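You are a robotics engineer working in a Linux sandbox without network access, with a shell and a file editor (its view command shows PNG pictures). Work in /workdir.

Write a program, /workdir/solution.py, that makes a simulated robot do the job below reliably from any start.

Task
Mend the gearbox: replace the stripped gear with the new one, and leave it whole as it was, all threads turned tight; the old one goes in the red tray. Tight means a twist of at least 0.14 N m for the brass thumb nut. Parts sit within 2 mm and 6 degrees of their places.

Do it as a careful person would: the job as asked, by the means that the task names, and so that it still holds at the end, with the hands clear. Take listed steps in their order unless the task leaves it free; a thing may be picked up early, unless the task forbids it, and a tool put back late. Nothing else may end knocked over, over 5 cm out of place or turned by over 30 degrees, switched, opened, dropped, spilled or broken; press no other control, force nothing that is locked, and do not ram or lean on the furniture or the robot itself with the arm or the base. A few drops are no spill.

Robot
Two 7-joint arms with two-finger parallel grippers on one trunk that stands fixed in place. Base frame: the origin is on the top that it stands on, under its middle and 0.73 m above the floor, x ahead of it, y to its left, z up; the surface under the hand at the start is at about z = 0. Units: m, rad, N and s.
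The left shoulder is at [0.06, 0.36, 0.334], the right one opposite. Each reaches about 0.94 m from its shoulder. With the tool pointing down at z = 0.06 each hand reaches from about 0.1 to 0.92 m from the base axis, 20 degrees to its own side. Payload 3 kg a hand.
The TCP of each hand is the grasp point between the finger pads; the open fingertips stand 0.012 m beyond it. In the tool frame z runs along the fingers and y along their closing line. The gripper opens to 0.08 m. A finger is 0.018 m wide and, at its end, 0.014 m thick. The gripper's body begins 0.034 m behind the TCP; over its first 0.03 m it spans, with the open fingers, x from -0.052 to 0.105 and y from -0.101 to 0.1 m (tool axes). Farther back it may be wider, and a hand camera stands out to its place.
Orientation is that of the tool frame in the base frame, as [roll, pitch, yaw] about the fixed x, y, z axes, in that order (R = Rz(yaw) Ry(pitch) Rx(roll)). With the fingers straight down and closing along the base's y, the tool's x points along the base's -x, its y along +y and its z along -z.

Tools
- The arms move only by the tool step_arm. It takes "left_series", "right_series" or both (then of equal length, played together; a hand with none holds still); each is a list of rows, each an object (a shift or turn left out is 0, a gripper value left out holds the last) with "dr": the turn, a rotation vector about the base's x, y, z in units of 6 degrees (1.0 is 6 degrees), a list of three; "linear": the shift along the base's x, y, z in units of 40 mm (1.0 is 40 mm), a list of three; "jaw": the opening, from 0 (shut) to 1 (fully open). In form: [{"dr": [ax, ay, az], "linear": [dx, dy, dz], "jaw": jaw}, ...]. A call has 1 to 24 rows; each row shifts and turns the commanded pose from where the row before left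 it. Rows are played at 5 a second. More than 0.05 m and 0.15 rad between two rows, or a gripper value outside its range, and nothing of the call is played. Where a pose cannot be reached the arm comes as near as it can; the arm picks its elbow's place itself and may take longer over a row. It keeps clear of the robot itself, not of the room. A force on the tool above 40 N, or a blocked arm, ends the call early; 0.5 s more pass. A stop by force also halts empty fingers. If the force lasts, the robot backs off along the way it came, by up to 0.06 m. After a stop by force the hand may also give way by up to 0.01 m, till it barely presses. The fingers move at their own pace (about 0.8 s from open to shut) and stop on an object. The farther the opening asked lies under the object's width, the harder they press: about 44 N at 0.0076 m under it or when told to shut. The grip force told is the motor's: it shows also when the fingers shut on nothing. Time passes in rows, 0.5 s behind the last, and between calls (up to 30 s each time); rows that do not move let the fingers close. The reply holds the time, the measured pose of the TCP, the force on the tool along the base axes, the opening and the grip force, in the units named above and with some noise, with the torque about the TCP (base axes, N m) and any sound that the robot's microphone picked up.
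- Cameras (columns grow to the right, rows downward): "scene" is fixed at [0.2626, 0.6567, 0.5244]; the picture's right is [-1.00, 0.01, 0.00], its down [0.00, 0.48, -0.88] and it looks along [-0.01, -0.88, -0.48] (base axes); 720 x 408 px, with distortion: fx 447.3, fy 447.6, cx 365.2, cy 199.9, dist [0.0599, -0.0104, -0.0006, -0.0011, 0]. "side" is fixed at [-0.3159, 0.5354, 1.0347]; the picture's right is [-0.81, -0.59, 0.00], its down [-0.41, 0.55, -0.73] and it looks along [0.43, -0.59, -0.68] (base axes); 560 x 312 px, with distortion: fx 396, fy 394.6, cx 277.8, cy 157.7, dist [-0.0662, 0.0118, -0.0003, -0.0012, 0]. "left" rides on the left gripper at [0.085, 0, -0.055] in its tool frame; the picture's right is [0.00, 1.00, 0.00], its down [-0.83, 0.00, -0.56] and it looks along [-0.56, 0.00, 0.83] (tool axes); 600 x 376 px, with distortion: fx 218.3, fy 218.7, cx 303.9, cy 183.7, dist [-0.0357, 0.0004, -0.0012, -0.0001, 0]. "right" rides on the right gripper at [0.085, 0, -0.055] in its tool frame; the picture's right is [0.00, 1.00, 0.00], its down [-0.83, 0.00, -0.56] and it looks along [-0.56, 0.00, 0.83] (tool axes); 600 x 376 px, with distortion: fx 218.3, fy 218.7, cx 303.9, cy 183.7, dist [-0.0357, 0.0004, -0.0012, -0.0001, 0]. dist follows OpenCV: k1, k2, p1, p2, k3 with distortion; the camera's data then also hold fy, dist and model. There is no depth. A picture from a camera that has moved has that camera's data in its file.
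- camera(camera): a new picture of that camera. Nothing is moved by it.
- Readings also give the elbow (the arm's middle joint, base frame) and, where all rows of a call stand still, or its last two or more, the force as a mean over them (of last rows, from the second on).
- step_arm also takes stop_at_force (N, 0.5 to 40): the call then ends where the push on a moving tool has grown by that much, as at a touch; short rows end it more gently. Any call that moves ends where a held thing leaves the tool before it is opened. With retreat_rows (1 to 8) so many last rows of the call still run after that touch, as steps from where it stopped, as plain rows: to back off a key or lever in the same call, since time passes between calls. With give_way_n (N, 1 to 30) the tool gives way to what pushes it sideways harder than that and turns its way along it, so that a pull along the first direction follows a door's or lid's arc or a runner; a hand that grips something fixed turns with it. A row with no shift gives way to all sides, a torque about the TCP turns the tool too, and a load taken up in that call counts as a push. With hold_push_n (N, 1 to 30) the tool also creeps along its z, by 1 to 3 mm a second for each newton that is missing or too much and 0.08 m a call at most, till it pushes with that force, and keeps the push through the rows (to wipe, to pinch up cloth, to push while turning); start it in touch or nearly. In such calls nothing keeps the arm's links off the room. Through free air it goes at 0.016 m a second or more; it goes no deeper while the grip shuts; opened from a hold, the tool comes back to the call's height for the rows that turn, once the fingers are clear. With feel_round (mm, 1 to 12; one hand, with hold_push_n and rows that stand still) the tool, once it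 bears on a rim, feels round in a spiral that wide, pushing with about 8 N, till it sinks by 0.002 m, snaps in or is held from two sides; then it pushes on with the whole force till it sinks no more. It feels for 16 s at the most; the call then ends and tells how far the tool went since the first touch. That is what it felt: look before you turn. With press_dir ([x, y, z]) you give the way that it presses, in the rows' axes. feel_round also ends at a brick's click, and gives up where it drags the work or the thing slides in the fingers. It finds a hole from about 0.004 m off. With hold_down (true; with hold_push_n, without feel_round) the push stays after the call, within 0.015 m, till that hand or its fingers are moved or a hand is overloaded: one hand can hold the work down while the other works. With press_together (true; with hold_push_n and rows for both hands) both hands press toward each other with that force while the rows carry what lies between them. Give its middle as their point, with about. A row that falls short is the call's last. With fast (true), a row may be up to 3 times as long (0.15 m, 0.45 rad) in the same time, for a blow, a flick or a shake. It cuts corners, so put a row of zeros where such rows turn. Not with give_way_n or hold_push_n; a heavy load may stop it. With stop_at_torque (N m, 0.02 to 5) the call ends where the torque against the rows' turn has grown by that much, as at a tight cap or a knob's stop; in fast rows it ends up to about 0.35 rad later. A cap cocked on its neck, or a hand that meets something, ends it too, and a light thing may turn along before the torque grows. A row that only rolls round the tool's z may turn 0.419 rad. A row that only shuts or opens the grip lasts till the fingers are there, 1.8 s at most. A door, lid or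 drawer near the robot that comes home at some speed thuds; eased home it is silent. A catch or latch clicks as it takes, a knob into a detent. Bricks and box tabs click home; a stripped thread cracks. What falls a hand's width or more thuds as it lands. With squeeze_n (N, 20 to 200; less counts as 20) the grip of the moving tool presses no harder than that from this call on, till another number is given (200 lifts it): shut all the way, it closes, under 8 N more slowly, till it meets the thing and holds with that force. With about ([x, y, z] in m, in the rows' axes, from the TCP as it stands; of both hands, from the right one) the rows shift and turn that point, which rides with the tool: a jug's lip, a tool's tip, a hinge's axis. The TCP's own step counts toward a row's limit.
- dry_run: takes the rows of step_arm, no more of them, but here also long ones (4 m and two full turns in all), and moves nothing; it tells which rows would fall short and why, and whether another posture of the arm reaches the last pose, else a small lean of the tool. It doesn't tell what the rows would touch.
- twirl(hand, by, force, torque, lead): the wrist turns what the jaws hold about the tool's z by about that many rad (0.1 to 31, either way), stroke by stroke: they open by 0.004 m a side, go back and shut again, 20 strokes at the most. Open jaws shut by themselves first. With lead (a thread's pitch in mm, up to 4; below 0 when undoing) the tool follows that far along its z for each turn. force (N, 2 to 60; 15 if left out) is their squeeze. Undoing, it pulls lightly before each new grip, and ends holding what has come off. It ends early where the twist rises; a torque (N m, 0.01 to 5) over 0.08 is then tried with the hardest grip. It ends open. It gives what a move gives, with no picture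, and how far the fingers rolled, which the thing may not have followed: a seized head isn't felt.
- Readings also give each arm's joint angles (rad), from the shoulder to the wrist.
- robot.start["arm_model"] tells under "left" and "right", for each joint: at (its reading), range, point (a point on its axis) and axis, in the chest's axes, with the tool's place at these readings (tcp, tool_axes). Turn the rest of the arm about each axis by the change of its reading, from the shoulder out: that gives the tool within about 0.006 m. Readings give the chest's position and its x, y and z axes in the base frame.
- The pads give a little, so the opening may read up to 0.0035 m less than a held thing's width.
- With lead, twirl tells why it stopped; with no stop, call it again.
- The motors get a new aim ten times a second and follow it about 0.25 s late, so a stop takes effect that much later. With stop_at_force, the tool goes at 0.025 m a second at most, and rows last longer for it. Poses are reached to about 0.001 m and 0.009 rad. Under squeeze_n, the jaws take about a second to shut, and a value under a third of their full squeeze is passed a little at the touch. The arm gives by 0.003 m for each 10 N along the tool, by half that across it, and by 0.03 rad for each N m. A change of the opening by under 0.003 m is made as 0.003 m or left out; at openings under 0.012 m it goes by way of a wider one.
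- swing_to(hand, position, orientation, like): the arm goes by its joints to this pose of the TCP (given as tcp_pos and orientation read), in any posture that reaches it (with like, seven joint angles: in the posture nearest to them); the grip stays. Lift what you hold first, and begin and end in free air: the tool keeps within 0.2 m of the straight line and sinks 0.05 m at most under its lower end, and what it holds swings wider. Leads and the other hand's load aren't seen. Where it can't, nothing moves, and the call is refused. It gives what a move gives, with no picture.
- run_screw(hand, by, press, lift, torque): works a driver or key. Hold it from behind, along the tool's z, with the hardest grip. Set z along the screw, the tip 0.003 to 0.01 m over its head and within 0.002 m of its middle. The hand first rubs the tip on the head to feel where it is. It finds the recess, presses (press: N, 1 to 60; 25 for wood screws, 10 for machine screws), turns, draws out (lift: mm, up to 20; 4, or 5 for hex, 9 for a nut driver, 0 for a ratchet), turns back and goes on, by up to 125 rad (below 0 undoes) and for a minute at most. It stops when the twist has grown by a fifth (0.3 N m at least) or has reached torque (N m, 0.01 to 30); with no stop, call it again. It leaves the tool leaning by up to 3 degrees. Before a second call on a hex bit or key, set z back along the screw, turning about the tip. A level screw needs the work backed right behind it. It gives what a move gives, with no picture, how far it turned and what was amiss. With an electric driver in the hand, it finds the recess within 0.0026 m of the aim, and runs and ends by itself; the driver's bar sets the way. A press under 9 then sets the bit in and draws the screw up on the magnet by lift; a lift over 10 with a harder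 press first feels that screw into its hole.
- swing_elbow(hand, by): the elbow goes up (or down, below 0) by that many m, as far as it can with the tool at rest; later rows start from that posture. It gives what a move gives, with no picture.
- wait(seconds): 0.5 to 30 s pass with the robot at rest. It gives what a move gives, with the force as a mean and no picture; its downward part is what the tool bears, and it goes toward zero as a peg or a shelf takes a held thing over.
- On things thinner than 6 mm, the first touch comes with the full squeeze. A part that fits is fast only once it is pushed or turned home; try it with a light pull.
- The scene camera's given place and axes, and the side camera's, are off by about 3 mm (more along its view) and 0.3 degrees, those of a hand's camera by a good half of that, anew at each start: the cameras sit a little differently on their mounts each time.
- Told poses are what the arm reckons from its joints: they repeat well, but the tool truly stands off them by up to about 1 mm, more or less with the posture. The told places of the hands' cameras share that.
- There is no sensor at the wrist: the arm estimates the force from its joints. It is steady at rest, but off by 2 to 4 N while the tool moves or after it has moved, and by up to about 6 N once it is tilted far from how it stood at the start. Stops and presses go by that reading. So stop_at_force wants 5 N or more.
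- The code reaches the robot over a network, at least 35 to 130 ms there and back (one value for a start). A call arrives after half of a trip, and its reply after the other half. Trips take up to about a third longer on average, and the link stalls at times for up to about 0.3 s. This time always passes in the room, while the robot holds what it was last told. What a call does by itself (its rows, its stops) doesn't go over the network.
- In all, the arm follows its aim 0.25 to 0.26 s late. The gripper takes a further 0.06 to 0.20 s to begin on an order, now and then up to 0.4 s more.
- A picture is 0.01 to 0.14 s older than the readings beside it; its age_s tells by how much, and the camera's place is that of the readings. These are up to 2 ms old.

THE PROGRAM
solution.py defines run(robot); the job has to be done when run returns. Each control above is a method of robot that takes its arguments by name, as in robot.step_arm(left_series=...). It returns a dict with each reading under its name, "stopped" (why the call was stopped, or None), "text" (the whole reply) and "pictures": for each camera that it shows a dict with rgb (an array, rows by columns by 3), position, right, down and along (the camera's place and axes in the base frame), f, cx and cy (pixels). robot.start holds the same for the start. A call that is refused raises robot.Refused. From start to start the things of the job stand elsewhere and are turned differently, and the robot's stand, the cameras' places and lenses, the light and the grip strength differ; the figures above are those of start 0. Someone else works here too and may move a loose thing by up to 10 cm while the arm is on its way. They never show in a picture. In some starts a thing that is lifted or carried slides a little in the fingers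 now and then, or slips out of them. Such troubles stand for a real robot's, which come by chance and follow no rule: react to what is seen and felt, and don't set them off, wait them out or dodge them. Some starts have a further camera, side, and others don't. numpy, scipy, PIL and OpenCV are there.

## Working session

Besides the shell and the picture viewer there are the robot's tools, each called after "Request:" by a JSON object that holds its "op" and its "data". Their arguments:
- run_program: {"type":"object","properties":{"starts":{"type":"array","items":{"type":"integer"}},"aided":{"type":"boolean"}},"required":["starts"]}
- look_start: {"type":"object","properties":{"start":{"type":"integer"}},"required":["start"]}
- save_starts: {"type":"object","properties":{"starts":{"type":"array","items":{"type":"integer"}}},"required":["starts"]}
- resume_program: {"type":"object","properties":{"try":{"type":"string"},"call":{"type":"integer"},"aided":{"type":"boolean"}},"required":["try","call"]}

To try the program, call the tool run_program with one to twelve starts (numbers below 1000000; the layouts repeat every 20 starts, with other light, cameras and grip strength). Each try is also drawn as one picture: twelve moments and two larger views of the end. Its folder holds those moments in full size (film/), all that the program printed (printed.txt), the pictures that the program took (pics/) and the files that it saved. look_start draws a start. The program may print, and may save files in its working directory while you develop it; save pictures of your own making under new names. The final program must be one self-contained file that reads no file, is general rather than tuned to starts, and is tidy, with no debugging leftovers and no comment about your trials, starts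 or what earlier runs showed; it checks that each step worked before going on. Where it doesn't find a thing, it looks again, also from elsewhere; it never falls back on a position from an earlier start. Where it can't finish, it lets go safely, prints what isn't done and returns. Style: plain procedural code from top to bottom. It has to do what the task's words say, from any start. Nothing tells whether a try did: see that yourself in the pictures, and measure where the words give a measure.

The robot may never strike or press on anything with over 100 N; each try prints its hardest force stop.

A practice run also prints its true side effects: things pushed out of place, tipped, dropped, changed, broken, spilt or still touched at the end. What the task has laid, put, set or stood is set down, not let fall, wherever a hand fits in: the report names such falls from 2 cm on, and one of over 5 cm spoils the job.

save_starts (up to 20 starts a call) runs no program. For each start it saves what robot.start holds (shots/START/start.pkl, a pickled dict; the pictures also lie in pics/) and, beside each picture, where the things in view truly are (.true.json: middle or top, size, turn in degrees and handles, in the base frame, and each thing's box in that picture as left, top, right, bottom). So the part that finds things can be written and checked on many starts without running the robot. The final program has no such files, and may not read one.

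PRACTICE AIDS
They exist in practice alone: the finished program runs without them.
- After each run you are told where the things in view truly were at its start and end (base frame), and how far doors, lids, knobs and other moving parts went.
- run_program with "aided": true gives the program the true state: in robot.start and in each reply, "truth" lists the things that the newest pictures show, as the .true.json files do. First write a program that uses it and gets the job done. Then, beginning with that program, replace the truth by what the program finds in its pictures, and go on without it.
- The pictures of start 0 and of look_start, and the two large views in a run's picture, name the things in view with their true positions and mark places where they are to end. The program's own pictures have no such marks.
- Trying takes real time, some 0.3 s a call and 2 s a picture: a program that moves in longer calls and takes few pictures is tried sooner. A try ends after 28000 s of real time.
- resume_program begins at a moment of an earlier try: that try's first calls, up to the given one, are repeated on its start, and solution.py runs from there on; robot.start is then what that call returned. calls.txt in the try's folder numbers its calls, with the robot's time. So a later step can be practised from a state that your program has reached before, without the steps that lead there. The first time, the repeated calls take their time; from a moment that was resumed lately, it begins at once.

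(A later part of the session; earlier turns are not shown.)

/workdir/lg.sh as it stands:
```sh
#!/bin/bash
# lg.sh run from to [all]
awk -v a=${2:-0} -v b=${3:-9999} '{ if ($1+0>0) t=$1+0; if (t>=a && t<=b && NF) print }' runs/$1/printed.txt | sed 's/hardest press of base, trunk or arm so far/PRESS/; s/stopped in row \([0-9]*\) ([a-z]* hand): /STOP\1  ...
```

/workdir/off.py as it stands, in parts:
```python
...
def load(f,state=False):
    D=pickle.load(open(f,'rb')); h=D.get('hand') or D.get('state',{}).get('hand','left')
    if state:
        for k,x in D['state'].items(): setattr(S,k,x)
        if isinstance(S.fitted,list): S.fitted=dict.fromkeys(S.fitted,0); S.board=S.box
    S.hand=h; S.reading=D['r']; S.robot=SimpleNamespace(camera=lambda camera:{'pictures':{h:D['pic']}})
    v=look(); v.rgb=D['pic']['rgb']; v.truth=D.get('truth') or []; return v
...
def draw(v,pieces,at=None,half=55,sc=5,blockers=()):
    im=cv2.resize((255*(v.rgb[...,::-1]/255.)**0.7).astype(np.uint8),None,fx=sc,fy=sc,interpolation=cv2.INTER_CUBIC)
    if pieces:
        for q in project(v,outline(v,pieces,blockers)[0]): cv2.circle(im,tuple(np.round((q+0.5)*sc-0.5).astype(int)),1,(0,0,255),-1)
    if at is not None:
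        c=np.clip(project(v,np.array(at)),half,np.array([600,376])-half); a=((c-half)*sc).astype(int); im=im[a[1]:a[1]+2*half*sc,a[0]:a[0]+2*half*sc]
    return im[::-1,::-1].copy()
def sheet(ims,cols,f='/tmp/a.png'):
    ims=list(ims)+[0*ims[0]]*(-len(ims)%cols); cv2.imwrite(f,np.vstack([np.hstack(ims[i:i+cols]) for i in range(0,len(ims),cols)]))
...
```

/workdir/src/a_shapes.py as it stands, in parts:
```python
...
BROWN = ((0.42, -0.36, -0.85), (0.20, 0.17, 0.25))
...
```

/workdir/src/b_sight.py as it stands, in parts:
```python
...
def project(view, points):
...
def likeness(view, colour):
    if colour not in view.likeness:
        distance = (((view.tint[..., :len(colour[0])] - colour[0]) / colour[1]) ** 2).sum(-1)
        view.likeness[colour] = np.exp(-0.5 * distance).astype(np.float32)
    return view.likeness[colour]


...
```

```bash
cd /workdir; sed -n 1,420p src/d_job.py
```

```text
# ---------------------------------------------------------------- looking for things

SURVEYS = ((0.36, -0.10), (0.36, -0.20), (0.36, 0.08), (0.28, -0.10))


def survey(x, y):
    """Two pictures of the table from high above."""
    views = []
    for dy in (0.06, -0.04):
        travel(tool_at([x, y + dy, 0.30], 0, 0.45))
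        views.append(look())
    return views


def find_gearbox():
    """Searches the table for the gearbox. Returns the pictures that show it."""
    for x, y in SURVEYS:
        views = survey(x, y)
        for _, T in find_pattern(views, BLUE, 0.016, plate_pattern):
            T, quality = locate(views, gearbox(), T, [0.01, 0.01, 0, 0, 0, 0.1], in_hand(views[0]),
                                reaches=(8, 6, 4, 3, 2))
            if quality > 0.5:
                S.box = T
                return views
    raise Setback("the gearbox was not found")


def calibrate(views=()):
    """Looks at the gearbox from all sides, which also tells how the camera sits on the hand."""
    at, views = S.box[:3, 3] + 0.15 * UP, list(views)
    for offset in (2.2, 0.7, -0.8, -2.3):
        travel(tool_at(at, middle_yaw(at) + offset))
        views.append(look())
    T, quality = locate(views, gearbox(), S.box, [0.005, 0.005, 0.0005, 0, 0, 0.03],
                        reaches=(8, 6, 4, 3, 2, 2, 2), calibrate=True)
    if quality < 0.45:
        S.mount[S.hand] = np.zeros(6)
        find_gearbox()
        raise Setback("the gearbox is not where it was seen")
    S.box = T
    S.calibrated.add(S.hand)


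def check_gearbox():
    """Measures the gearbox anew from where the hand is. Returns the picture."""
    view = look()
    T, quality = locate([view], gearbox(), S.box, [0.003, 0.003, 0, 0, 0, 0.03], in_hand(view))
    if quality < 0.4:
        find_gearbox()
        raise Setback("the gearbox is not where it was seen")
    S.box = T
    return view


def hand_for(at, hand):
    """The hand asked for or, if a place is too near its shoulder, the other one."""
    return hand if reach_to(at, hand) > NEAR else max(SIDE, key=lambda each: reach_to(at, each))


def work_with(hand, width=GAPE):
    """Makes this hand the working one, with its camera known and its jaws open."""
    if hand != S.hand:
        rest()
        S.hand = hand
    if hand not in S.calibrated:
        calibrate()
    if abs(opening() - width) > 0.002:
        set_jaws(width)


def see_tray(views):
    """Returns whether the pictures show the red tray, and notes its place."""
    score, T = find_pattern(views, RED, 0.022, tray_pattern)[0]
    S.tray = T if score > 0.45 else None
    return S.tray is not None


def find_tray():
    if not any(see_tray(survey(x, y)) for x, y in ((0.36, S.box[1, 3] + 0.15), *SURVEYS)):
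        raise Setback("the red tray was not found")


def close_views(at):
    """Two close pictures of a place, from different sides and, if it can be, past the gearbox."""
    ways = np.array([(offset, lean, height, aside) for offset in np.linspace(-2.4, 2.4, 13)
                     for lean in (0, -0.3, 0.4) for height in (0.085, 0.125, 0.165) for aside in (0, 0.045)])
    inward = unit(CENTRE - at[:2])
    options = np.array([tool_at([*(at[:2] + aside * inward), height], middle_yaw(at) + offset, lean)
                        for offset, lean, height, aside in ways])
    room = roominess(height_map() + 0.035, options)
    costs = np.where(room > 1, abs(ways - (1, 0, 0, 0)) @ (0.1, 3, 20, 25), np.inf)
    cameras, views = (options @ [0.085, 0, -0.055, 1])[:, :3], []
    for point in at + np.column_stack([ring(0.012, 4), np.zeros(4)]):
        costs = costs + 2 * np.any([hides(body, S.box @ T, cameras, point)
                                    for shape, T in gearbox() for body in shape], 0)
    for _ in range(2):
        k = first_in_reach(options, costs)
        if k is None:
            raise Setback("there is no way to look at the place")
        travel(options[k])
        views.append(look())
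        costs = costs + 5 * np.maximum(0, 1.6 - abs(wrap(ways[:, 0] - ways[k, 0])))
    return views


def settled(name, T, tilt=0.15):
    """A part's pose, made upright if it is nearly so, and put on the table or board if nearly there."""
    if tilt_of(T) < tilt:
        T = frame(T[:3, 3], turn(heading(T[:3, :3]) * UP))
    for level in (S.box[2, 3], S.box[2, 3] + BOARD):
        if abs(underside(name, T) - level) < 0.003:
            return raised(T, level - underside(name, T))
    return T


def inspect(name, at):
    """Looks closely for a part about a place. Returns whether it is there, and notes how it lies."""
    if not S.held:
        work_with(hand_for(at, S.hand), 0.08)
    try:
        views = close_views(at)
    except Setback:
        return False
    for T, merit in sightings(views, name, at):
        if merit > 1.3:
            if height_on_pin(name, T) is None:
                S.loose[name] = settled(name, T)
            else:
                S.fitted[name] = max(0, height_on_pin(name, T))
            return True
    return False


def search(name, views=()):
    """Looks for a part that is not accounted for: where it last was, all over the table, and on its pin."""
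    if name in S.last and inspect(name, S.last.pop(name)):
        return
    for place in [None] * bool(views) + list(SURVEYS):
        if not S.held:
            work_with("left", 0.08)
        views = survey(*place) if place else views
        for T, merit in sightings(views, name):
            if merit > 1.0 and inspect(name, apply(T, PARTS[name].middle)):
                return
    if not inspect(name, seat_of(name)[:3, 3]):
        raise Setback(f"the {name} was not found")


def lose(name):
    """Forgets where a part is, but for a hint where to look first."""
    S.last[name] = (S.loose.pop(name) if name in S.loose else seat_of(name))[:3, 3]
    S.fitted.pop(name, None)


def still_there(name, view):
    """Measures a loose part anew. Returns whether it is where it was last seen."""
    T, quality = locate_part([view], name, S.loose[name], [0.003, 0.003, 0.0004, 0, 0, 0.05])
    if quality > 0.35 and quality + coverage([view], name, T) > 0.65:
        S.loose[name] = T
        return True
    lose(name)
    return False


def shows(view, name):
    """Whether most of a loose part should show in a view."""
    part, T = PARTS[name], S.loose[name]
    points, _ = outline(view, [(part.shape, T)], surroundings(name) + in_hand(view))
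    return len(points) > 50 and in_picture(view, project(view, apply(T, part.corners))).all()


def check_seated(name, view, height=0.0):
    """Looks whether a part that has just been let go sits on its pin, at this height above its seat."""
    seat, corners = raised(seat_of(name), height), PARTS[name].corners
    for again in (False, True):
        views = close_views(apply(seat, corners[:, 2].max() * UP)) if again else [view]
        T, quality = locate_part(views, name, seat, [0.0007, 0.0007, 0.003, 0.04, 0.04, 0.01])
        miss = np.abs(apply(T, corners) - apply(seat, corners))[:, 2].max()
        if quality > 0.35 and miss < (0.0022 if name == "knob" else 0.0015):
            S.fitted[name] = height
            return
    lose(name)
    raise Setback(f"the {name} does not sit in its place")


# ---------------------------------------------------------------- taking and setting down

WORK_YAW = -np.pi / 3       # of the hand over the spindle, in the gearbox's frame
LEANS = (-0.45, -0.3, 0, 0.3, 0.55, 0.75)       # of the hand, when it is down at the table


def close_on(name, T, squeeze=200):
    """Shuts the jaws on the part that stands at T."""
    set_jaws(0, squeeze_n=squeeze)
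    if not (0.01 < opening() < GAPE - 0.004 and squeezing()):
        set_jaws(GAPE)
        glide(raised(S.aim[S.hand], 0.04), 0.01)
        lose(name)
        raise Setback(f"the jaws did not get hold of the {name}")
    S.grip = np.linalg.inv(measured()) @ T
    S.grip[1, 3] = 0


def now_holding(name):
    S.held = name
    S.loose.pop(name, None)
    S.fitted.pop(name, None)


def let_go():
    """Opens the jaws round what they hold, without a push, and rises from it."""
    S.held = None
    glide(measured())
    set_jaws(GAPE)
    glide(raised(S.aim[S.hand], 0.035), 0.02)


def come_down(goal, name):
    """Lowers the open jaws round a part."""
    travel(raised(goal, 0.035))
    if glide(goal, 0.005, stop_at_force=12):
        glide(raised(S.aim[S.hand], 0.04), 0.01)
        lose(name)
        raise Setback(f"the hand met something on its way to the {name}")
    settle(goal)


def standing_poses(name, grip):
    """Tool poses, about the origin, that put a held part down, each with how awkward it is; best first.

    The part is stood up if the hand can lean far enough for that, and else laid on its side.
    """
    part, outside, ways = PARTS[name], hand_points(GAPE), []
    slant = np.arctan2(grip[0, 2], -grip[2, 2])
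    for lean in [np.clip(slant, -0.6, 0.9), *np.arange(-0.6, 0.91, 0.05)]:
        tool = tool_at([0, 0, 0], 0, lean)
        tilt, lowest = tilt_of(tool @ grip), underside(name, tool @ grip)
        if apply(tool, outside)[:, 2].min() > lowest + 0.001:
            upright = tilt + 1.2 * max(0, abs(lean) - 0.6)
            awkward = upright if tilt < part.steady else 1.5 + abs(tilt - 1.5) + 0.1 * abs(lean)
            ways.append((frame(-np.r_[(tool @ grip)[:2, 3], lowest]) @ tool, awkward))
    return sorted(ways, key=lambda way: way[1])


def grasps(name, T):
    """Ways to take a part that rests at T: pairs of a tool pose and a cost.

    A square grip is best. Next come those in which the hand can stand the part up, and last, at a
    cost of over 10, those in which it can only carry it to a place with more room.
    """
    part, axis, middle = PARTS[name], T[:3, 2], middle_yaw(T[:3, 3])
    corners, outside = apply(T, part.corners), hand_points(GAPE)
    lying = np.hypot(*axis[:2]) > 0.2
    along = np.arctan2(axis[1], axis[0]) - middle if lying else 0
    best_yaw = heading(T[:3, :3]) + WORK_YAW if name in ("lid", "knob") else middle
    for yaw in middle + wrap(along + np.arange(32) * np.pi / 16):
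        cost = 0.3 * abs(wrap(yaw - best_yaw))
        closing = np.array([-np.sin(yaw), np.cos(yaw), 0])
        square = np.arctan2(axis[:2] @ [np.cos(yaw), np.sin(yaw)], axis[2])
        waist = part.waist if axis[2] > -0.5 else part.corners[:, 2].max() - part.waist
        leans, centre = LEANS, apply(T, waist * UP)
        if abs(axis @ closing) > 0.15:
            span = (corners - centre) @ closing
            leans = LEANS[1:4] if name != "lid" and np.ptp(span) < GAPE - 0.006 else ()
            centre = centre + closing * (span.min() + span.max()) / 2
            cost += 2 + abs(np.sin(2 * (yaw - middle - along)))
        elif LEANS[0] < square < LEANS[-1]:
            yield tool_at(apply(T, part.grip * UP), yaw, square), cost
        for lean in leans:
            tool = tool_at(centre, yaw, lean) @ frame(-0.005 * UP)
            lift = max(0, underside(name, T) + 0.0015 - apply(tool, outside)[:, 2].min())
            tool = raised(tool, lift)
            for _, awkward in standing_poses(name, np.linalg.inv(tool) @ T)[:1] if lift < 0.0065 else ():
                yield tool, cost + 3 + 0.5 * abs(lean) + 5 * awkward


def choose_grasp(name, hand):
    """The tool pose with which to take a loose part; by the hand asked for if it can, else the other."""
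    first = hand_for(S.loose[name][:3, 3], hand)
    for hand in sorted(SIDE, key=lambda each: each != first):
        work_with(hand)
        ways = list(grasps(name, S.loose[name]))
        if not ways:
            break
        options, costs = map(np.array, zip(*ways))
        room = roominess(height_map(name), options)
        k = first_in_reach(options, np.where(room > 0, costs - 0.6 * room, np.inf))
        if k is not None:
            return options[k]
    lose(name)
    raise Setback(f"neither hand can get at the {name}")


def pick(name, hand):
    """Takes a loose part."""
    goal = choose_grasp(name, hand)
    grasp = np.linalg.inv(S.loose[name]) @ goal
    travel(raised(goal, 0.06))
    if not still_there(name, look()):
        raise Setback(f"the {name} is not where it was seen")
    come_down(S.loose[name] @ grasp, name)
    T = S.loose[name]
    if not still_there(name, look()):
        glide(raised(S.aim[S.hand], 0.04), 0.01)
        raise Setback(f"the {name} is not between the jaws")
    if np.linalg.norm((S.loose[name] - T)[:3, 3]) > 0.003:
        shift([*(S.loose[name] - T)[:2, 3], 0])
        T = S.loose[name]
    close_on(name, T)
    now_holding(name)
    glide(raised(S.aim[S.hand], 0.02), 0.01)


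def held_squarely(view, leeway=0.0025):
    """Measures the held part anew. Returns whether it sits straight, and slid no more than the leeway.

    Any part may slide down between the pads, and the knob may also cock on its rounded head.
    """
    name, before = S.held, S.grip
    waist = apply(before, PARTS[name].waist * UP)
    changes = [frame(slide * UP) for slide in (0, 0.004, 0.007)]
    changes += [frame(waist, turn([cock, 0, 0])) @ frame(-waist) for cock in (-0.18, 0.18) if name == "knob"]
    fits = []
    for change in changes:
        spread = [0.0004, 0.0005, 0.001] if change[2, 3] > 0.002 else [0.002, 0.0005, 0.0003]
        T, quality = locate_part([view], name, view.tool @ change @ before,
                                 [*spread, 0, 0.05, 0.03 * (name == "lid")], axes=view.tool[:3, :3])
        seen = np.linalg.inv(view.tool) @ T
        doubt = 0.08 * bool(fits) + 40 * abs((seen - before)[0] @ [*PARTS[name].middle, 1])
        fits.append((seen, quality + 2 * coverage([view], name, T) - doubt, quality))
    seen, _, quality = best_first(fits)[0]
    *aside, down, _ = (seen - before) @ [*PARTS[name].middle, 1]
    if quality < 0.35:
        return False
    if np.hypot(*aside) > 0.0025 or down > leeway or tilt_of(frame(rotation=DOWN) @ seen) > 0.09:
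        S.grip = seen
        return False
    S.grip = frame(before[:3, 3] + down * (down > 0.002) * UP, (seen if name == "lid" else before)[:3, :3])
    return True


def regrip_costs(name, places, heights):
    """For a part laid down at each of the places: what it then costs to take it so as to stand it up."""
    T, total = places[0], 0
    for tilt in PARTS[name].lying:
        lying = frame(T[:3, 3], turn(np.arctan2(T[1, 2], T[0, 2]) * UP) @ turn([0, tilt, 0]))
        lying = raised(lying, underside(name, T) - underside(name, lying))
        least = np.full(len(places), 2.0)
        for tool, cost in grasps(name, lying):
            if cost < 10 and abs(tool[:3, 1] @ lying[:3, 2]) < 0.01:
                poses = places @ np.linalg.inv(T) @ tool
                least = np.minimum(least, np.where(roominess(heights, poses) > 1, strain(poses), np.inf))
        total = total + 4 * least
    return total


def spot_options(name, grip, pose, reserved):
    """Tool poses that would put a part, held with this grip and pose, on the board; and their costs.

    A part that is held at a slant goes well away from the gearbox, to leave room for a better grip.
    """
    laid = tilt_of(pose @ grip) > PARTS[name].steady
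    heights = height_map(reserved=[] if laid else reserved)
    gaps = distance_transform_edt(heights < S.board[2, 3] + BOARD + 0.001) * CELL
    options, costs = [], []
    for x in np.arange(-0.065, 0.09, 0.015):
        for y in np.arange(-0.315, -0.09, 0.015):
            spot = apply(S.board, [x, y, BOARD])
            if on_map(gaps, spot) < 0.028:
                continue
            cost = 20 * np.hypot(x, y + 0.22) if grip[2, 2] > -0.99 else 5 * np.hypot(x, y)
            cost += 40 * max(0, (NEAR + 0.03 if name == "old gear" else 0.23) - reach_to(spot, "right"))
            for offset in np.linspace(-2.5, 2.5, 19):
                options.append(frame(spot, turn((middle_yaw(spot) + offset) * UP)) @ pose)
                costs.append(cost + 0.15 * abs(offset))
    if not options:
        raise Setback(f"there is no room to set the {name} down")
    options = np.array(options)
    places = options @ grip
    if laid:
        costs = costs + regrip_costs(name, places, heights)
    footprints = apply_each(places, PARTS[name].corners[::2])
    gap = on_map(gaps, footprints).min(1)
    on_board = within(apply(np.linalg.inv(S.board), footprints)[..., :2], -84, 104, -330, 0).all(1)
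    room = roominess(heights, options) * on_board * (gap > 0.018)
    costs = costs - 0.5 * room + (room == 1) + 100 * np.maximum(0, 0.04 - gap)
    return options, np.where(room > 0, costs, np.inf)


def choose_spot():
    """The tool pose at which the held part would stand free on the board, leaving room for the lid."""
    reserved = []
    if "lid" in S.fitted and "new gear" not in S.fitted:
        grip = np.linalg.inv(tool_at(PARTS["lid"].grip * UP, WORK_YAW))
        options, costs = spot_options("lid", grip, standing_poses("lid", grip)[0][0], [])
        reserved = [(LID, options[costs.argmin()] @ grip)]
    for pose, _ in standing_poses(S.held, S.grip)[::3]:
        options, costs = spot_options(S.held, S.grip, pose, reserved)
        k = first_in_reach(options, costs)
        if k is not None:
            return options[k]
    raise Setback(f"there is no way to set the {S.held} down")


def stand(goal):
    """Lowers the held part until it stands, about at the goal, and lets it go.

    A part that was held at a slant may come to rest in any way, so it is looked at afresh.
    """
    name = S.held
    travel(raised(goal, 0.02))
    for _ in range(3):
        if not glide(raised(goal, -0.014), 0.003, stop_at_force=6) or measured()[2, 3] < goal[2, 3] + 0.002:
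            break
    T = frame(measured()[:3, 3], goal[:3, :3]) @ S.grip
    S.loose[name] = settled(name, raised(T, goal[2, 3] - measured()[2, 3]), PARTS[name].steady + 0.05)
    let_go()
    if S.grip[2, 2] > -0.99:
        lose(name)
    if name not in S.loose or not still_there(name, look()):
```

```bash
cd /workdir; sed -n 421,800p src/d_job.py; cat src/x_toss_old.py
```

```text
        search(name)


def set_down():
    """Stands the held part on a free spot of the board."""
    for _ in range(4):
        goal, grip = choose_spot(), S.grip
        travel(raised(goal, 0.07))
        view = look()
        held_squarely(view)
        near = [other for other, T in S.loose.items() if np.linalg.norm((T - goal)[:2, 3]) < 0.13]
        gone = [other for other in near if shows(view, other) and not still_there(other, view)]
        for other in gone:
            search(other)
        if not gone and grip[:3, 2] @ S.grip[:3, 2] > 0.99:
            return stand(raised(goal, underside(S.held, goal @ grip) - underside(S.held, goal @ S.grip)))
    raise Setback(f"no spot for the {S.held} stayed free")


# ---------------------------------------------------------------- the gearbox's parts

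STROKE = np.radians(270)    # a whole number of the nut's eight sides, so that each grip is like the last
THREAD = 0.006              # how far a nut runs down its stud
FEED = 0.001 * STROKE / (2 * np.pi)
TIGHT = 0.14                # N m


def work_pose(name, height=0.0, turned=0.0):
    """The tool pose that grips a part on its pin; for a nut, at the start of a stroke that tightens."""
    at = apply(seat_of(name), max(PARTS[name].grip + height, 0.0165) * UP)
    if "nut" in name:
        return tool_at(at, middle_yaw(at) + STROKE / 2 - turned)
    return tool_at(at, heading(S.box[:3, :3]) + WORK_YAW + np.pi * (S.hand == "right"))


def roll_rows(angle, step=0.415):
    """Rows that turn a nut and follow its thread."""
    count = int(abs(angle) / step) + 1
    return [row(FEED * angle / STROKE / count * UP, angle / count * UP)] * count


def swing_jaws(goal):
    """Opens the jaws round a nut and brings them to the start of a stroke."""
    play([jaw_row(0.031)] + rows_between(S.aim[S.hand], frame(S.aim[S.hand][:3, 3], goal[:3, :3])))
    settle(goal)


def unscrew(name):
    """Turns a nut until it can be lifted, and ends holding it."""
    for _ in range(15):
        close_on(name, raised(seat_of(name), S.fitted[name]))
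        play(roll_rows(STROKE))
        S.fitted[name] = min(THREAD, S.fitted[name] + FEED)
        if S.fitted[name] > 0.9 * THREAD:
            before = measured()[2, 3]
            shift(0.003 * UP)
            if measured()[2, 3] > before + 0.0018:
                return
            shift(-0.003 * UP)
        swing_jaws(work_pose(name, S.fitted[name], STROKE))
    glide(raised(S.aim[S.hand], 0.04), 0.01)
    raise Setback(f"the {name} does not come off")


def take_off(name, hand):
    """Takes a part off the gearbox, and ends holding it."""
    work_with(hand)
    travel(work_pose(name, 0.05, STROKE))
    check_gearbox()
    come_down(work_pose(name, S.fitted[name], STROKE), name)
    if "nut" in name:
        unscrew(name)
    else:
        close_on(name, raised(seat_of(name), S.fitted[name]))
    now_holding(name)
    for _ in range(9 if name == "knob" else 0):
        before = measured()[2, 3]
        shift(0.0015 * UP)
        if measured()[2, 3] > before + 0.0012:
            break
    clear = work_pose(name, PARTS[name].entry + 0.008)[2, 3]
    if glide(raised(S.aim[S.hand], clear - S.aim[S.hand][2, 3]), 0.004):
        let_go()
        lose(name)
        raise Setback(f"the {name} is stuck")


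def take(name, hand):
    """Takes a part from wherever it is."""
    if name not in S.fitted and name not in S.loose:
        search(name)
    (take_off if name in S.fitted else pick)(name, hand)


def hold(name, hand, squarely=True):
    """Gets a part into a hand, setting it down and taking it anew as often as needed."""
    for _ in range(5):
        if S.held == name and S.hand == hand and (held_squarely(look()) or not squarely):
            return
        if S.held:
            set_down()
        take(name, hand)
    raise Setback(f"the {name} could not be taken squarely")


def line_up(goal):
    """Comes down the last millimetres to a pose, working off what is left of a miss to the side."""
    glide(raised(goal, 0.005), 0.01)
    trust_reading()
    for _ in range(5):
        miss = goal[:2, 3] - measured()[:2, 3]
        shift([*(0.6 * miss * (np.abs(miss) > 0.00025)), -0.001])


def sink(goal, entry, lead):
    """Lowers the held part until the hand lags its aim by the lead. Returns its height over the goal."""
    while True:
        height = measured()[2, 3] - goal[2, 3]
        lag = measured()[2, 3] - S.aim[S.hand][2, 3]
        if lag > lead or height < -0.005:
            return height
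        if shift((-0.004 if 0.007 < height < entry - 0.005 and lag < 0.001 else -0.0012) * UP):
            return height


def feel_for_pin():
    play([row()] * 3, hold_push_n=8, feel_round=5)
    S.aim[S.hand] = measured()


def work_in(name, goal, entry):
    """Lowers the held part over its pin. Returns whether it got to the goal.

    If it bears on the pin's tip, the hand feels round. If it catches farther down, as a lid does on a
    stud or a gear on the worm, the hand turns it to and fro, a little wider each time.
    """
    line_up(raised(goal, entry + 0.0025))
    feels, turns = 2, [0, 1, -1, 2, -2, 3, -3]
    for attempt in range(12):
        height = sink(goal, entry, 0.0018 + 0.00015 * attempt)
        on_tip = height > entry - 0.003
        if height < (0.0025 if name == "knob" else 0.0008 if name == "lid" else 0.0012):
            return True
        if on_tip and feels:
            feels -= 1
            feel_for_pin()
        elif not on_tip and len(turns) > 1:
            angle = (turns[1] - turns.pop(0)) * (0.012 if name == "lid" else 0.08)
            play([row(rotation=angle / 6 * UP)] * 6)
        else:
            break
    return height < 0.0025 and not on_tip


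def seated_pose(name):
    """The tool pose that puts the held part in its seat."""
    goal = seat_of(name) @ np.linalg.inv(S.grip)
    if name == "lid" or name == "knob" and abs(yaw_of(goal) - middle_yaw(goal[:3, 3])) < WRIST_RANGE:
        return goal
    rotation = work_pose(name)[:3, :3]
    return frame(seat_of(name)[:3, 3] - rotation @ S.grip[:3, 3], rotation)


def thread_on(name):
    """Brings the held part down its pin: to its seat, or a nut to the start of its thread."""
    stop = THREAD if "nut" in name else 0
    entry = PARTS[name].entry - stop
    travel(raised(seated_pose(name), stop + entry + 0.012))
    if not held_squarely(check_gearbox(), 0.009):
        set_down()
        raise Setback(f"the {name} slid in the fingers")
    goal = raised(seated_pose(name), stop)
    if not work_in(name, goal, entry):
        glide(raised(S.aim[S.hand], goal[2, 3] + entry + 0.012 - S.aim[S.hand][2, 3]), 0.005)
        set_down()
        raise Setback(f"the {name} does not go on its pin")
    S.held, S.fitted[name] = None, stop


def press_knob():
    """Pushes the knob home in small steps, until it snaps."""
    for _ in range(12):
        if S.snapped or S.reading[S.hand + "_contact_force"][2] > 35 or shift(-0.0012 * UP):
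            break
    if not S.snapped:
        let_go()
        raise Setback("the knob does not snap on")


def tighten():
    """Turns the gripped nut through a stroke, in small steps. Returns whether it went tight.

    A tight nut stays behind: the jaws ride up from its flats, and the wrist feels the twist.
    """
    narrowest, twists = opening(), []
    for each in roll_rows(-STROKE, 0.15):
        play([each])
        narrowest = min(narrowest, opening())
        twists.append(twist())
        if opening() > narrowest + 0.00055:
            set_jaws(0.031)
            return max(twists[-4:]) - twist() > TIGHT
    return False


def screw_down(name):
    """Takes a nut that rests on the start of its thread, and turns it down until it is tight."""
    let_go()
    check_seated(name, check_gearbox(), THREAD)
    come_down(work_pose(name, THREAD), name)
    for stroke in range(15):
        run_down = S.fitted[name] < FEED / 2
        close_on(name, raised(seat_of(name), S.fitted[name]), 34 if run_down else 20)
        if not run_down:
            play([row(-0.0012 * UP)] * (stroke < 2) + roll_rows(-STROKE))
        elif tighten():
            return
        S.fitted[name] = max(0, S.fitted[name] - FEED)
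        swing_jaws(work_pose(name, S.fitted[name]))
    let_go()
    lose(name)
    raise Setback(f"the {name} does not get tight")


# ---------------------------------------------------------------- the job

def get_bearings(name):
    """Finds the gearbox, the tray and the new gear."""
    views = find_gearbox()
    calibrate(views)
    S.board, S.back = S.box, S.box[0, 3] + 0.118
    see_tray(views)
    search(name, views)


def lay_aside(name):
    """Takes a part off the gearbox and stands it on the board."""
    for _ in range(4):
        if S.held:
            set_down()
        if name in S.loose and tilt_of(S.loose[name]) < 0.12 and S.loose[name][2, 3] < BOARD + 0.003:
            return
        take(name, "left")
    raise Setback(f"the {name} does not stay standing")


def in_tray(name):
    if name not in S.loose or S.tray is None:
        return False
    return within(apply(np.linalg.inv(S.tray) @ S.loose[name], PARTS[name].middle)[:2], -50, 50, -42, 42)


def discard(name):
    """Stands a part in the red tray, which only the right hand can reach.

    If the part has fallen in, it is taken up and set down properly, provided the hand can get at it.
    """
    if S.tray is None:
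        find_tray()
    if S.held != name and name not in S.fitted and name not in S.loose:
        search(name)
    fell_in = in_tray(name)
    try:
        hold(name, "right", squarely=False)
    except Setback:
        if fell_in and not S.held:
            return
        raise
    ways = np.array([(x, y, offset) for x in (-0.02, 0, 0.02) for y in (-0.018, -0.009, 0, 0.009, 0.018)
                     for offset in np.linspace(-2.4, 2.4, 25)])
    poses = [pose for pose, _ in standing_poses(name, S.grip)]
    if not poses:
        raise Setback(f"the {name} sits too deep in the fingers to be set down")
    tray, pose, middle = S.tray, min(poses, key=lambda T: T[2, 2]), middle_yaw(S.tray[:3, 3])
    options = np.array([frame(apply(tray, [x, y, 0.013]), turn((middle + offset) * UP)) @ pose
                        for x, y, offset in ways])
    room = roominess(height_map(), options)
    k = first_in_reach(options, np.where(room > 0, abs(ways) @ (30, 30, 0.5) - room, np.inf))
    if k is None:
        set_down()
        raise Setback(f"the hand cannot get into the tray with the {name}")
    goal = options[k]
    travel(raised(goal, 0.12))
    if not see_tray([look()]) or np.linalg.norm((S.tray - tray)[:2, 3]) > 0.012:
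        raise Setback("the red tray is not where it was seen")
    stand(goal)
    if not in_tray(name):
        raise Setback(f"the {name} is not in the tray")


def put_on(name):
    """Puts a part in its place on the gearbox."""
    hold(name, "left")
    S.snapped = False
    thread_on(name)
    if name == "knob":
        press_knob()
    if "nut" in name:
        screw_down(name)
    let_go()
    check_seated(name, look())


STEPS = (
    (get_bearings, "new gear", "find the gearbox and the new gear"),
    (lay_aside, "knob", "pull the knob off"),
    (lay_aside, "first nut", "undo the first nut"),
    (lay_aside, "second nut", "undo the second nut"),
    (lay_aside, "lid", "lift the lid off"),
    (discard, "old gear", "put the old gear in the red tray"),
    (put_on, "new gear", "put the new gear in"),
    (put_on, "lid", "put the lid on"),
    (put_on, "first nut", "tighten the first nut"),
    (put_on, "second nut", "tighten the second nut"),
    (put_on, "knob", "press the knob on"),
)


def empty_hand():
    if S.held:
        set_down()
    set_jaws(GAPE)


def persist(step, *arguments):
    """Tries a step until it works out. Returns whether it did."""
    for _ in range(8):
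        try:
            step(*arguments)
            return True
        except (Setback, S.robot.Refused) as reason:
            print(f"Setback: {reason}.")
    return False


def run(robot):
    S.robot, S.reading = robot, robot.start
    S.aim, S.mount, S.whites, S.calibrated = {}, {}, {}, set()
    S.box = S.tray = S.held = S.grip = None
    S.fitted = dict.fromkeys(["old gear", "lid", "first nut", "second nut", "knob"], 0)
    S.loose, S.last = {}, {}
    S.snapped = S.cramped = False
    for S.hand in SIDE:
        S.aim[S.hand], S.mount[S.hand], S.whites[S.hand] = measured(), np.zeros(6), []
    persist(rest)
    S.hand = "left"
    for number, (step, name, _) in enumerate(STEPS):
        if not persist(step, name):
            print("Not done: " + "; ".join(words for _, _, words in STEPS[number:]) + ".")
            break
    else:
        print("The gearbox is mended, and the old gear is in the red tray.")
    persist(empty_hand)
    persist(rest)

# ================================================================ practice-only: drop the old gear on its way
_rng = np.random.default_rng()
_tossed = set()
def toss_old(key):
    name = "old gear"
    if key not in _tossed:
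        if S.tray is None: find_tray()
        hold(name, "right", squarely=False)
        _tossed.add(key)
        a, b = S.box[:3, 3] + 0.166 * UP, S.tray[:3, 3] + 0.166 * UP
        at = a + _rng.uniform(0.03, 0.85) * (b - a)
        travel(tool_at(at, middle_yaw(at) + _rng.uniform(-1, 1)))
        S.held = None
        v = np.array([0.001, 0.02])
        play([row([*v, 0]), {**row([*v, 0]), "jaw": 0.6}, row([*v, 0])])
        S.reading = S.robot.wait(seconds=2)
        S.last[name] = np.r_[at[:2] + 2 * v, 0.02]
        print('%6.1f' % S.reading['time_s'], 'TOSSED', name, np.round(S.last[name], 3))
    discard(name)
    print('%6.1f' % S.reading['time_s'], 'RECOVERED', name)
STEPS = STEPS[:5] + tuple((toss_old, f'#{n}', 'toss') for n in range(4))
def persist(step, *a):
    for _ in range(3 if step is toss_old else 8):
        try:
            step(*a); return True
        except (Setback, S.robot.Refused) as reason:
            print(f"Setback: {reason}.")
    print('GAVE UP', a)
    return False
```

```bash
cd /workdir; for s in 50 60 63; do echo "== $s"; grep -n "TOSSED\|RECOVERED\|Setback\|GAVE" runs/047_start$s/printed.txt | cut -c1-150 | head -30; done; cat off.py; cat src/z_debug.py
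```

```text
== 50
274: 376.4 TOSSED old gear [0.257 0.036 0.02 ]
347:Setback: the old gear was not found.
417:Setback: the old gear was not found.
479:Setback: the old gear was not found.
480:GAVE UP ('#0',)
== 60
188:Setback: the second nut slipped out of the fingers.
295: 406.6 TOSSED old gear [0.261 0.084 0.02 ]
451:Setback: the old gear was not found.
501:Setback: the old gear was not found.
595:Setback: the old gear was not found.
596:GAVE UP ('#0',)
== 63
265: 372.9 TOSSED old gear [0.262 0.181 0.02 ]
373:Setback: the old gear was not found.
481:Setback: the old gear was not found.
603:Setback: the old gear was not found.
604:GAVE UP ('#0',)
"""offline helpers: exec the clean sources, load saved views"""
import pickle,glob,sys,time
exec(''.join(open(f'/workdir/src/{f}.py').read() for f in ('a_shapes','b_sight','c_motion','d_job')))
np.set_printoptions(suppress=True,precision=2,linewidth=160)
S.mount={'left':np.zeros(6),'right':np.zeros(6)}; S.box=S.tray=S.held=S.grip=None; S.loose={}; S.fitted=dict.fromkeys(["old gear","lid","first nut","second nut","knob"],0); S.whites={'left':[],'right':[]}; S.last={}; S.hand='left'; S.back=0.371; S.calibrated=set()
def load(f,state=False):
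    D=pickle.load(open(f,'rb')); h=D.get('hand') or D.get('state',{}).get('hand','left')
    if state:
        for k,x in D['state'].items(): setattr(S,k,x)
        if isinstance(S.fitted,list): S.fitted=dict.fromkeys(S.fitted,0); S.board=S.box
    S.hand=h; S.reading=D['r']; S.robot=SimpleNamespace(camera=lambda camera:{'pictures':{h:D['pic']}})
    v=look(); v.rgb=D['pic']['rgb']; v.truth=D.get('truth') or []; return v
def F(x):
    return '<%.1f %.1f %.1f y%.3f t%.3f>' % (*(x[:3,3]*1e3),heading(x[:3,:3]),tilt_of(x))
def draw(v,pieces,at=None,half=55,sc=5,blockers=()):
    im=cv2.resize((255*(v.rgb[...,::-1]/255.)**0.7).astype(np.uint8),None,fx=sc,fy=sc,interpolation=cv2.INTER_CUBIC)
    if pieces:
        for q in project(v,outline(v,pieces,blockers)[0]): cv2.circle(im,tuple(np.round((q+0.5)*sc-0.5).astype(int)),1,(0,0,255),-1)
    if at is not None:
        c=np.clip(project(v,np.array(at)),half,np.array([600,376])-half); a=((c-half)*sc).astype(int); im=im[a[1]:a[1]+2*half*sc,a[0]:a[0]+2*half*sc]
    return im[::-1,::-1].copy()
def sheet(ims,cols,f='/tmp/a.png'):
    ims=list(ims)+[0*ims[0]]*(-len(ims)%cols); cv2.imwrite(f,np.vstack([np.hstack(ims[i:i+cols]) for i in range(0,len(ims),cols)]))
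TN={'lid':'gearbox lid','knob':'swing knob','new gear':'gear','old gear':'stripped gear','first nut':'brass thumb nut','second nut':'brass thumb nut'}
def true_poses(v,name):
    out=[]
    for t in v.truth:
        if t['name']==TN[name] and 'centre' in t:
            c=np.array(t['centre']); R=turn(np.radians((t.get('yaw') or 0)+90)*UP)
            off={'lid':[0.010,-0.011,0.0105],'knob':[0,0,0.0128],'new gear':[0,0,0.016],'old gear':[0,0,0.016]}.get(name,[0,0,0.007])
            out.append((frame(c-R@off,R),t.get('tilt') or 0))
    return out
def sil(v,name,T):
    mask=np.zeros(v.tint.shape[:2],np.uint8)
    for body in PARTS[name].shape: cv2.fillConvexPoly(mask, cv2.convexHull(np.clip(project(v, apply(T, body.corners)),-1000,2000).astype(np.int32)), 1)
    return mask


# ================================================================ practice-only logging
import pickle as _pk, time as _tm, traceback as _tb
_D = SimpleNamespace(depth=0, n=0, truth=[])
def _f(x):
    if isinstance(x, np.ndarray) and x.shape == (4, 4):
        R = x[:3, :3] if x[2, 2] > -0.3 else x[:3, :3] @ DOWN
        return '<%.1f %.1f %.1f y%.3f t%.3f%s>' % (*(x[:3, 3] * 1e3), heading(R), np.arccos(np.clip(R[2, 2], -1, 1)), '' if x[2, 2] > -0.3 else 'v')
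    if isinstance(x, (float, np.floating)): return '%.4g' % x
    if isinstance(x, (tuple, list)): return '(' + ' '.join(_f(a) for a in x[:6]) + ')'
    if isinstance(x, np.ndarray): return str(np.round(x * 1e3, 1).tolist()) if x.size < 8 else '[]'
    if isinstance(x, SimpleNamespace): return '#%s' % getattr(x, 'n', '')
    return str(x)[:40]
def _log(*a): print('%6.1f' % S.reading['time_s'], '.' * _D.depth, *a, flush=True)
def _wrap(name, enter=True, nargs=3):
    g = globals()
    if name not in g: return
    f = g[name]
    def w(*a, **k):
        if enter: _log(name, *[_f(x) for x in a[:nargs]])
        _D.depth += 1; t = _tm.process_time()
        try: r = f(*a, **k)
        finally: _D.depth -= 1
        t = _tm.process_time() - t
        if r is not None or not enter: _log(name, *([] if enter else [_f(x) for x in a[:nargs]]), '->', _f(r), 'cpu %.1f' % t if t > 1 else '')
        return r
    g[name] = w
_look = look
def look():
    real = S.robot.camera; got = {}
    class R:
        def camera(self, **k): got['r'] = real(**k); return got['r']
    robot, S.robot = S.robot, R()
    try: v = _look()
    finally: S.robot = robot
    _D.n += 1; v.n = _D.n; T = got['r'].get('truth') or []; _D.truth = T
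    st = {k: getattr(S, k, None) for k in ('hand', 'box', 'tray', 'held', 'grip', 'fitted', 'loose', 'mount', 'back', 'board', 'whites', 'last')}
    _pk.dump(dict(pic=got['r']['pictures'][S.hand], r={k: x for k, x in S.reading.items() if k not in ('pictures', 'truth')}, truth=T, state=st), open('v%03d.pkl' % _D.n, 'wb'))
    short = lambda t: '%s%s y%s t%s' % (t['name'].split()[-1] if 'strip' not in t['name'] else 'old', [round(c * 1e3) for c in t['centre']], t.get('yaw'), t.get('tilt'))
    near = [short(t) for t in T if 'centre' in t and any(k in t['name'] for k in ('gear', 'nut', 'knob')) and 'leaf' not in t['name'] and np.linalg.norm(np.array(t['centre']) - v.tool[:3, 3]) < 0.075]
    _log('look', v.n, _f(v.tool), 'w %.1f' % (opening() * 1e3), 'held %s %s' % (S.held, _f(v.tool @ S.grip)) if S.held else '', *near)
    return v
_locate = locate
def locate(views, pieces, T, spread, *a, **k):
    r = _locate(views, pieces, T, spread, *a, **k)
    if not getattr(_D, 'quiet', 0): _log('  fit', _f(T), '->', _f(r), _f(S.mount[S.hand]) if k.get('calibrate') else '')
    return r
_recognise = recognise
def recognise(*a):
    _D.quiet = 1
    try: r = _recognise(*a)
    finally: _D.quiet = 0
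    _log('  recognise', a[1], _f(a[2]), '->', _f(r)); return r
_play = play
def play(rows, **k):
    try: return _play(rows, **k)
    finally:
        r = S.reading; x = [l[:130] for l in r['text'].split('\n') if not l.startswith(('left_', 'right_', 'left joints', 'right joints', 'chest', 'time_s', 'stops so far', 'hardest press', 'head pan'))]
        if x or _D.verbose: _log('    play', len(rows), _f(measured()), 'lag %.1f' % (1e3 * (measured()[2, 3] - S.aim[S.hand][2, 3])), 'F', r[S.hand + '_contact_force'], 'M', twist(), 'w %.1f' % (opening() * 1e3), r[S.hand + '_finger_force'], *x)
_D.verbose = 0
def _loud(name):
    g = globals()
    if name not in g: return
    f = g[name]
    def w(*a, **k):
        _D.verbose += 1
        try: return f(*a, **k)
        finally: _D.verbose -= 1
    g[name] = w
for _n in 'work_in press_knob tighten screw_down take_off stand'.split(): _loud(_n)
for _n in 'find_gearbox calibrate find_tray search inspect take_off pick set_down unscrew thread_on work_in sink feel_for_pin press_knob screw_down tighten stand rest check_seated'.split(): _wrap(_n)
for _n in 'choose_grasp choose_spot blobs held_squarely still_there in_reach see_tray'.split(): _wrap(_n, False)
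_persist = persist
def persist(step, *name):
    _log('=====', step.__name__, *name); return _persist(step, *name)
_straighten = swing
def swing(g):
    a = S.reading[S.hand + '_joint angles']; r = _straighten(g); b = S.reading[S.hand + '_joint angles']
    _log('swing', r, a, '->', b, *[l[:90] for l in S.reading['text'].split('\n') if 'leant' in l or 'stopped' in l]); return r
_run = run
def run(robot):
    try: _run(robot)
    except Exception:
        _tb.print_exc(); raise
    finally: print('\n'.join([' ' * 150] * 12))
```

```bash
cd /workdir; W=170 ./lg.sh 047_start63 372 520 | grep -v "in_reach\|swing" | head -60
```

```text
 372.9 TOSSED old gear [0.262 0.181 0.02 ]
 372.9 search old gear
 372.9 . inspect old gear [261.8, 180.8, 20.0]
 382.2 .. look 27 <263.2 179.8 85.4 y-1.883 t0.003v> w 79.4 old[263, 185, 29] y-115.0 t0
 390.8 .. look 28 <261.9 180.4 125.2 y2.803 t0.003v> w 79.4 
 390.8 .. blobs (#27 #28) old gear [261.8, 180.8, 20.0] -> ([260.0, 184.0, 16.0]) 
 390.8 .. recognise old gear [260.0, 184.0, 16.0] -> (<261.8 185.9 13.5 y0.004 t0.039> 1.127)
 390.8 . inspect -> False cpu 2.4
 390.8 . rest
 405.9 . look 29 <360.4 -38.9 300.0 y-0.001 t0.452v> w 80.0 
 412.2 . look 30 <359.9 -140.5 300.2 y-0.004 t0.450v> w 80.0 
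 412.2 . blobs (#29 #30) old gear None -> ([260.0, 188.0, 8.0] [268.0, 156.0, 56.0] [144.0, -348.0, 8.0] [292.0, 140.0, 32.0] [96.0, 272.0, 16.0]) 
 412.2 . recognise old gear [260.0, 188.0, 8.0] -> (<262.0 187.2 10.8 y0.007 t0.022> 1.395)
 412.2 . recognise old gear [268.0, 156.0, 56.0] -> (<265.9 170.3 40.2 y3.142 t0.009v> 0.9782)
 412.2 . recognise old gear [144.0, -348.0, 8.0] -> (<147.6 -359.1 -1.6 y-0.001 t0.028> 0.7992)
 412.2 . recognise old gear [292.0, 140.0, 32.0] -> (<271.5 146.4 16.8 y0.205 t1.563> 0.6746)
 412.2 . recognise old gear [96.0, 272.0, 16.0] -> (<105.3 264.5 30.8 y3.139 t0.030v> 0.4195)
 412.2 . inspect old gear [262.2, 187.1, 21.7]
 412.2 .. rest
 440.6 .. look 31 <262.7 187.0 84.7 y-1.885 t0.004v> w 79.4 old[263, 185, 29] y-115.0 t0
 444.4 .. look 32 <263.3 187.2 124.7 y2.802 t0.001v> w 79.4 
 444.4 .. blobs (#31 #32) old gear [262.2, 187.1, 21.7] -> ([260.0, 184.0, 16.0]) 
 444.4 .. recognise old gear [260.0, 184.0, 16.0] -> (<260.9 185.0 13.3 y0.001 t0.030> 0.9865)
 444.4 . inspect -> False cpu 2.5
 444.4 . rest
 458.1 . look 33 <358.5 -140.9 299.7 y-0.001 t0.446v> w 80.0 
 463.6 . look 34 <359.5 -240.6 300.4 y-0.004 t0.449v> w 80.0 
 463.6 . blobs (#33 #34) old gear None -> ([264.0, 168.0, 32.0] [260.0, 196.0, 8.0] [152.0, -352.0, 16.0] [268.0, 140.0, 64.0] [324.0, 164.0, 8.0]) 
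 463.6 . recognise old gear [264.0, 168.0, 32.0] -> (<262.9 182.5 15.2 y0.007 t0.009> 1.245)
 463.6 . recognise old gear [260.0, 196.0, 8.0] -> (<261.6 193.1 5.7 y0.002 t0.034> 1.177)
 463.6 . recognise old gear [152.0, -352.0, 16.0] -> (<151.3 -361.4 -1.1 y-0.000 t0.059> 0.7954)
 463.6 . recognise old gear [268.0, 140.0, 64.0] -> (<267.1 155.5 44.1 y0.005 t0.016> 0.833)
 463.6 . recognise old gear [324.0, 164.0, 8.0] -> (<317.7 150.4 31.4 y3.141 t0.007v> 0.6853)
 463.6 . inspect old gear [262.9, 182.6, 26.2]
 463.6 .. rest
 492.4 .. look 35 <263.7 183.9 84.6 y-1.883 t0.004v> w 79.4 old[263, 185, 29] y-115.0 t0
 496.2 .. look 36 <263.0 183.6 125.0 y2.805 t0.002v> w 79.4 
 496.2 .. blobs (#35 #36) old gear [262.9, 182.6, 26.2] -> ([260.0, 184.0, 16.0]) 
 496.2 .. recognise old gear [260.0, 184.0, 16.0] -> (<261.4 185.6 13.2 y-0.022 t0.038> 1.126)
 496.2 . inspect -> False cpu 2.8
 496.2 . inspect old gear [261.7, 192.8, 16.7]
 505.7 .. look 37 <261.1 193.0 84.4 y-1.873 t0.002v> w 79.4 old[263, 185, 29] y-115.0 t0
 509.5 .. look 38 <262.3 192.9 125.2 y2.810 t0.003v> w 79.4 
 509.5 .. blobs (#37 #38) old gear [261.7, 192.8, 16.7] -> ([260.0, 184.0, 16.0] [360.0, 208.0, 16.0]) 
 509.5 .. recognise old gear [260.0, 184.0, 16.0] -> (<260.9 184.7 13.1 y0.012 t0.026> 1.057)
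 509.5 .. recognise old gear [360.0, 208.0, 16.0] -> (<357.7 207.8 40.6 y-3.139 t0.021v> 0.3937)
 509.5 . inspect -> False cpu 4.8
 509.5 . rest
```

```bash
cd /workdir; W=170 ./lg.sh 047_start60 406 520 | grep -v "in_reach\|swing" | head -50
```

```text
 406.6 TOSSED old gear [0.261 0.084 0.02 ]
 406.6 search old gear
 406.6 . inspect old gear [261.3, 84.2, 20.0]
 411.8 .. look 31 <261.0 84.8 164.1 y0.728 t0.002v> w 80.2 
 420.4 .. look 32 <261.0 84.4 125.8 y-1.950 t0.300v> w 80.2 
 420.4 .. blobs (#31 #32) old gear [261.3, 84.2, 20.0] -> ([268.0, 92.0, 32.0] [364.0, 68.0, 8.0] [360.0, 40.0, 16.0] [368.0, 96.0, 8.0]) 
 420.4 .. recognise old gear [268.0, 92.0, 32.0] -> (<266.0 89.9 16.7 y0.001 t0.055> 0.916)
 420.4 .. recognise old gear [364.0, 68.0, 8.0] -> (<365.2 91.3 12.2 y-1.473 t1.855> 0.6774)
 420.4 .. recognise old gear [360.0, 40.0, 16.0] -> (<368.5 33.5 5.6 y1.297 t1.257v> 0.6785)
 420.4 .. recognise old gear [368.0, 96.0, 8.0] -> (<372.0 93.8 0.8 y-1.582 t1.566> 0.6694)
 420.4 . inspect -> False cpu 9.9
 420.4 . rest
 444.9 . look 33 <359.8 -39.5 299.9 y0.001 t0.452v> w 80.2 
 451.2 . look 34 <360.5 -140.7 300.6 y-0.004 t0.448v> w 80.2 
 451.2 . blobs (#33 #34) old gear None -> ([160.0, -328.0, 32.0] [180.0, -448.0, 8.0] [80.0, -24.0, 8.0] [368.0, 192.0, 16.0] [436.0, 180.0, 32.0]) 
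 451.2 . recognise old gear [160.0, -328.0, 32.0] -> (<157.9 -344.8 32.6 y-3.140 t0.022v> 1.036)
 451.2 . recognise old gear [180.0, -448.0, 8.0] -> (<175.6 -451.7 8.4 y-0.000 t0.025> 0.7478)
 451.2 . recognise old gear [80.0, -24.0, 8.0] -> (<80.7 -19.9 31.5 y-3.142 t0.009v> 0.986)
 451.2 . recognise old gear [368.0, 192.0, 16.0] -> (<372.2 200.0 8.3 y0.004 t0.069> 0.7099)
 451.2 . recognise old gear [436.0, 180.0, 32.0] -> (<428.3 166.9 33.9 y-0.005 t0.030> 0.8703)
 451.2 . inspect old gear [157.8, -345.0, 21.6]
 451.2 . inspect -> False 
 463.6 . look 35 <360.3 -140.0 300.1 y-0.002 t0.447v> w 80.2 
 464.9 . look 36 <359.8 -239.3 299.6 y-0.002 t0.447v> w 80.2 
 464.9 . blobs (#35 #36) old gear None -> ([324.0, 108.0, 16.0] [156.0, -340.0, 24.0] [332.0, 140.0, 24.0] [180.0, -448.0, 8.0] [368.0, 120.0, 8.0]) 
 464.9 . recognise old gear [324.0, 108.0, 16.0] -> (<330.4 117.1 32.0 y-0.005 t0.023> 0.8603)
 464.9 . recognise old gear [156.0, -340.0, 24.0] -> (<153.3 -352.0 9.1 y-0.001 t0.030> 1.066)
 464.9 . recognise old gear [332.0, 140.0, 24.0] -> (<330.4 123.9 31.7 y0.006 t0.016> 0.8242)
 464.9 . recognise old gear [180.0, -448.0, 8.0] -> (<179.5 -442.2 22.0 y-1.708 t1.239v> 0.906)
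 464.9 . recognise old gear [368.0, 120.0, 8.0] -> (<364.6 134.3 8.1 y-0.001 t0.046> 0.762)
 464.9 . inspect old gear [153.3, -352.4, 20.1]
 464.9 . inspect -> False 
 481.0 . look 37 <360.1 140.1 299.5 y-0.002 t0.447v> w 80.2 
 483.0 . look 38 <360.0 40.7 300.1 y-0.002 t0.447v> w 80.2 
 483.0 . blobs (#37 #38) old gear None -> ([84.0, -20.0, 16.0] [164.0, -324.0, 24.0] [136.0, 392.0, 8.0] [436.0, 192.0, 32.0] [92.0, 8.0, 32.0]) 
 483.0 . recognise old gear [84.0, -20.0, 16.0] -> (<77.4 -17.2 -0.7 y0.002 t0.008> 1.1)
 483.0 . recognise old gear [164.0, -324.0, 24.0] -> (<158.1 -332.5 31.9 y-3.141 t0.013v> 0.9596)
 483.0 . recognise old gear [136.0, 392.0, 8.0] -> (<131.5 404.0 32.6 y-3.138 t0.105v> 0.805)
 483.0 . recognise old gear [436.0, 192.0, 32.0] -> (<438.7 195.1 31.7 y-3.137 t0.010v> 0.9865)
 483.0 . recognise old gear [92.0, 8.0, 32.0] -> (<85.2 -9.8 31.8 y3.141 t0.030v> 1.017)
 483.0 . inspect old gear [77.4, -17.2, 10.3]
 501.4 .. look 39 <77.7 -17.3 85.4 y-1.112 t0.003v> w 80.2 
 501.4 . inspect -> False 
 501.4 . inspect old gear [85.4, -10.0, 20.8]
 506.1 .. look 40 <86.0 -10.0 85.5 y-1.084 t0.003v> w 80.2 
 506.1 . inspect -> False 
 513.0 . look 41 <280.6 -40.1 300.7 y-0.001 t0.452v> w 80.2 
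 514.3 . look 42 <280.1 -140.2 300.2 y-0.004 t0.452v> w 80.2 
 514.3 . blobs (#41 #42) old gear None -> ([364.0, -52.0, 16.0] [368.0, -152.0, 8.0] [368.0, -120.0, 8.0] [152.0, -340.0, 16.0] [368.0, -84.0, 8.0]) 
 514.3 . recognise old gear [364.0, -52.0, 16.0] -> (<359.6 -51.7 8.6 y0.001 t0.026> 0.8605)
```

```bash
cd /workdir; cat > /tmp/h6.py <<'E'
exec(open('/workdir/off.py').read())
ims=[]
for run,ns,at in (('047_start63',(27,28),(0.263,0.185,0.02)),('047_start60',(31,32),(0.262,0.082,0.02)),('047_start60',(37,38),(0.262,0.082,0.02))):
    for n in ns:
        v=load(f'runs/{run}/v{n:03d}.pkl',True)
        ims.append(draw(v,[],at,half=45,sc=4))
        L=likeness(v,BROWN); c=np.clip(project(v,np.array(at)),45,np.array([600,376])-45).astype(int)
        l=cv2.resize((255*L[c[1]-45:c[1]+45,c[0]-45:c[0]+45]).astype(np.uint8),None,fx=4,fy=4)[::-1,::-1]
        ims.append(np.dstack([l]*3))
sheet(ims,4)
E
python3 /tmp/h6.py
```

```text
(no output)
```

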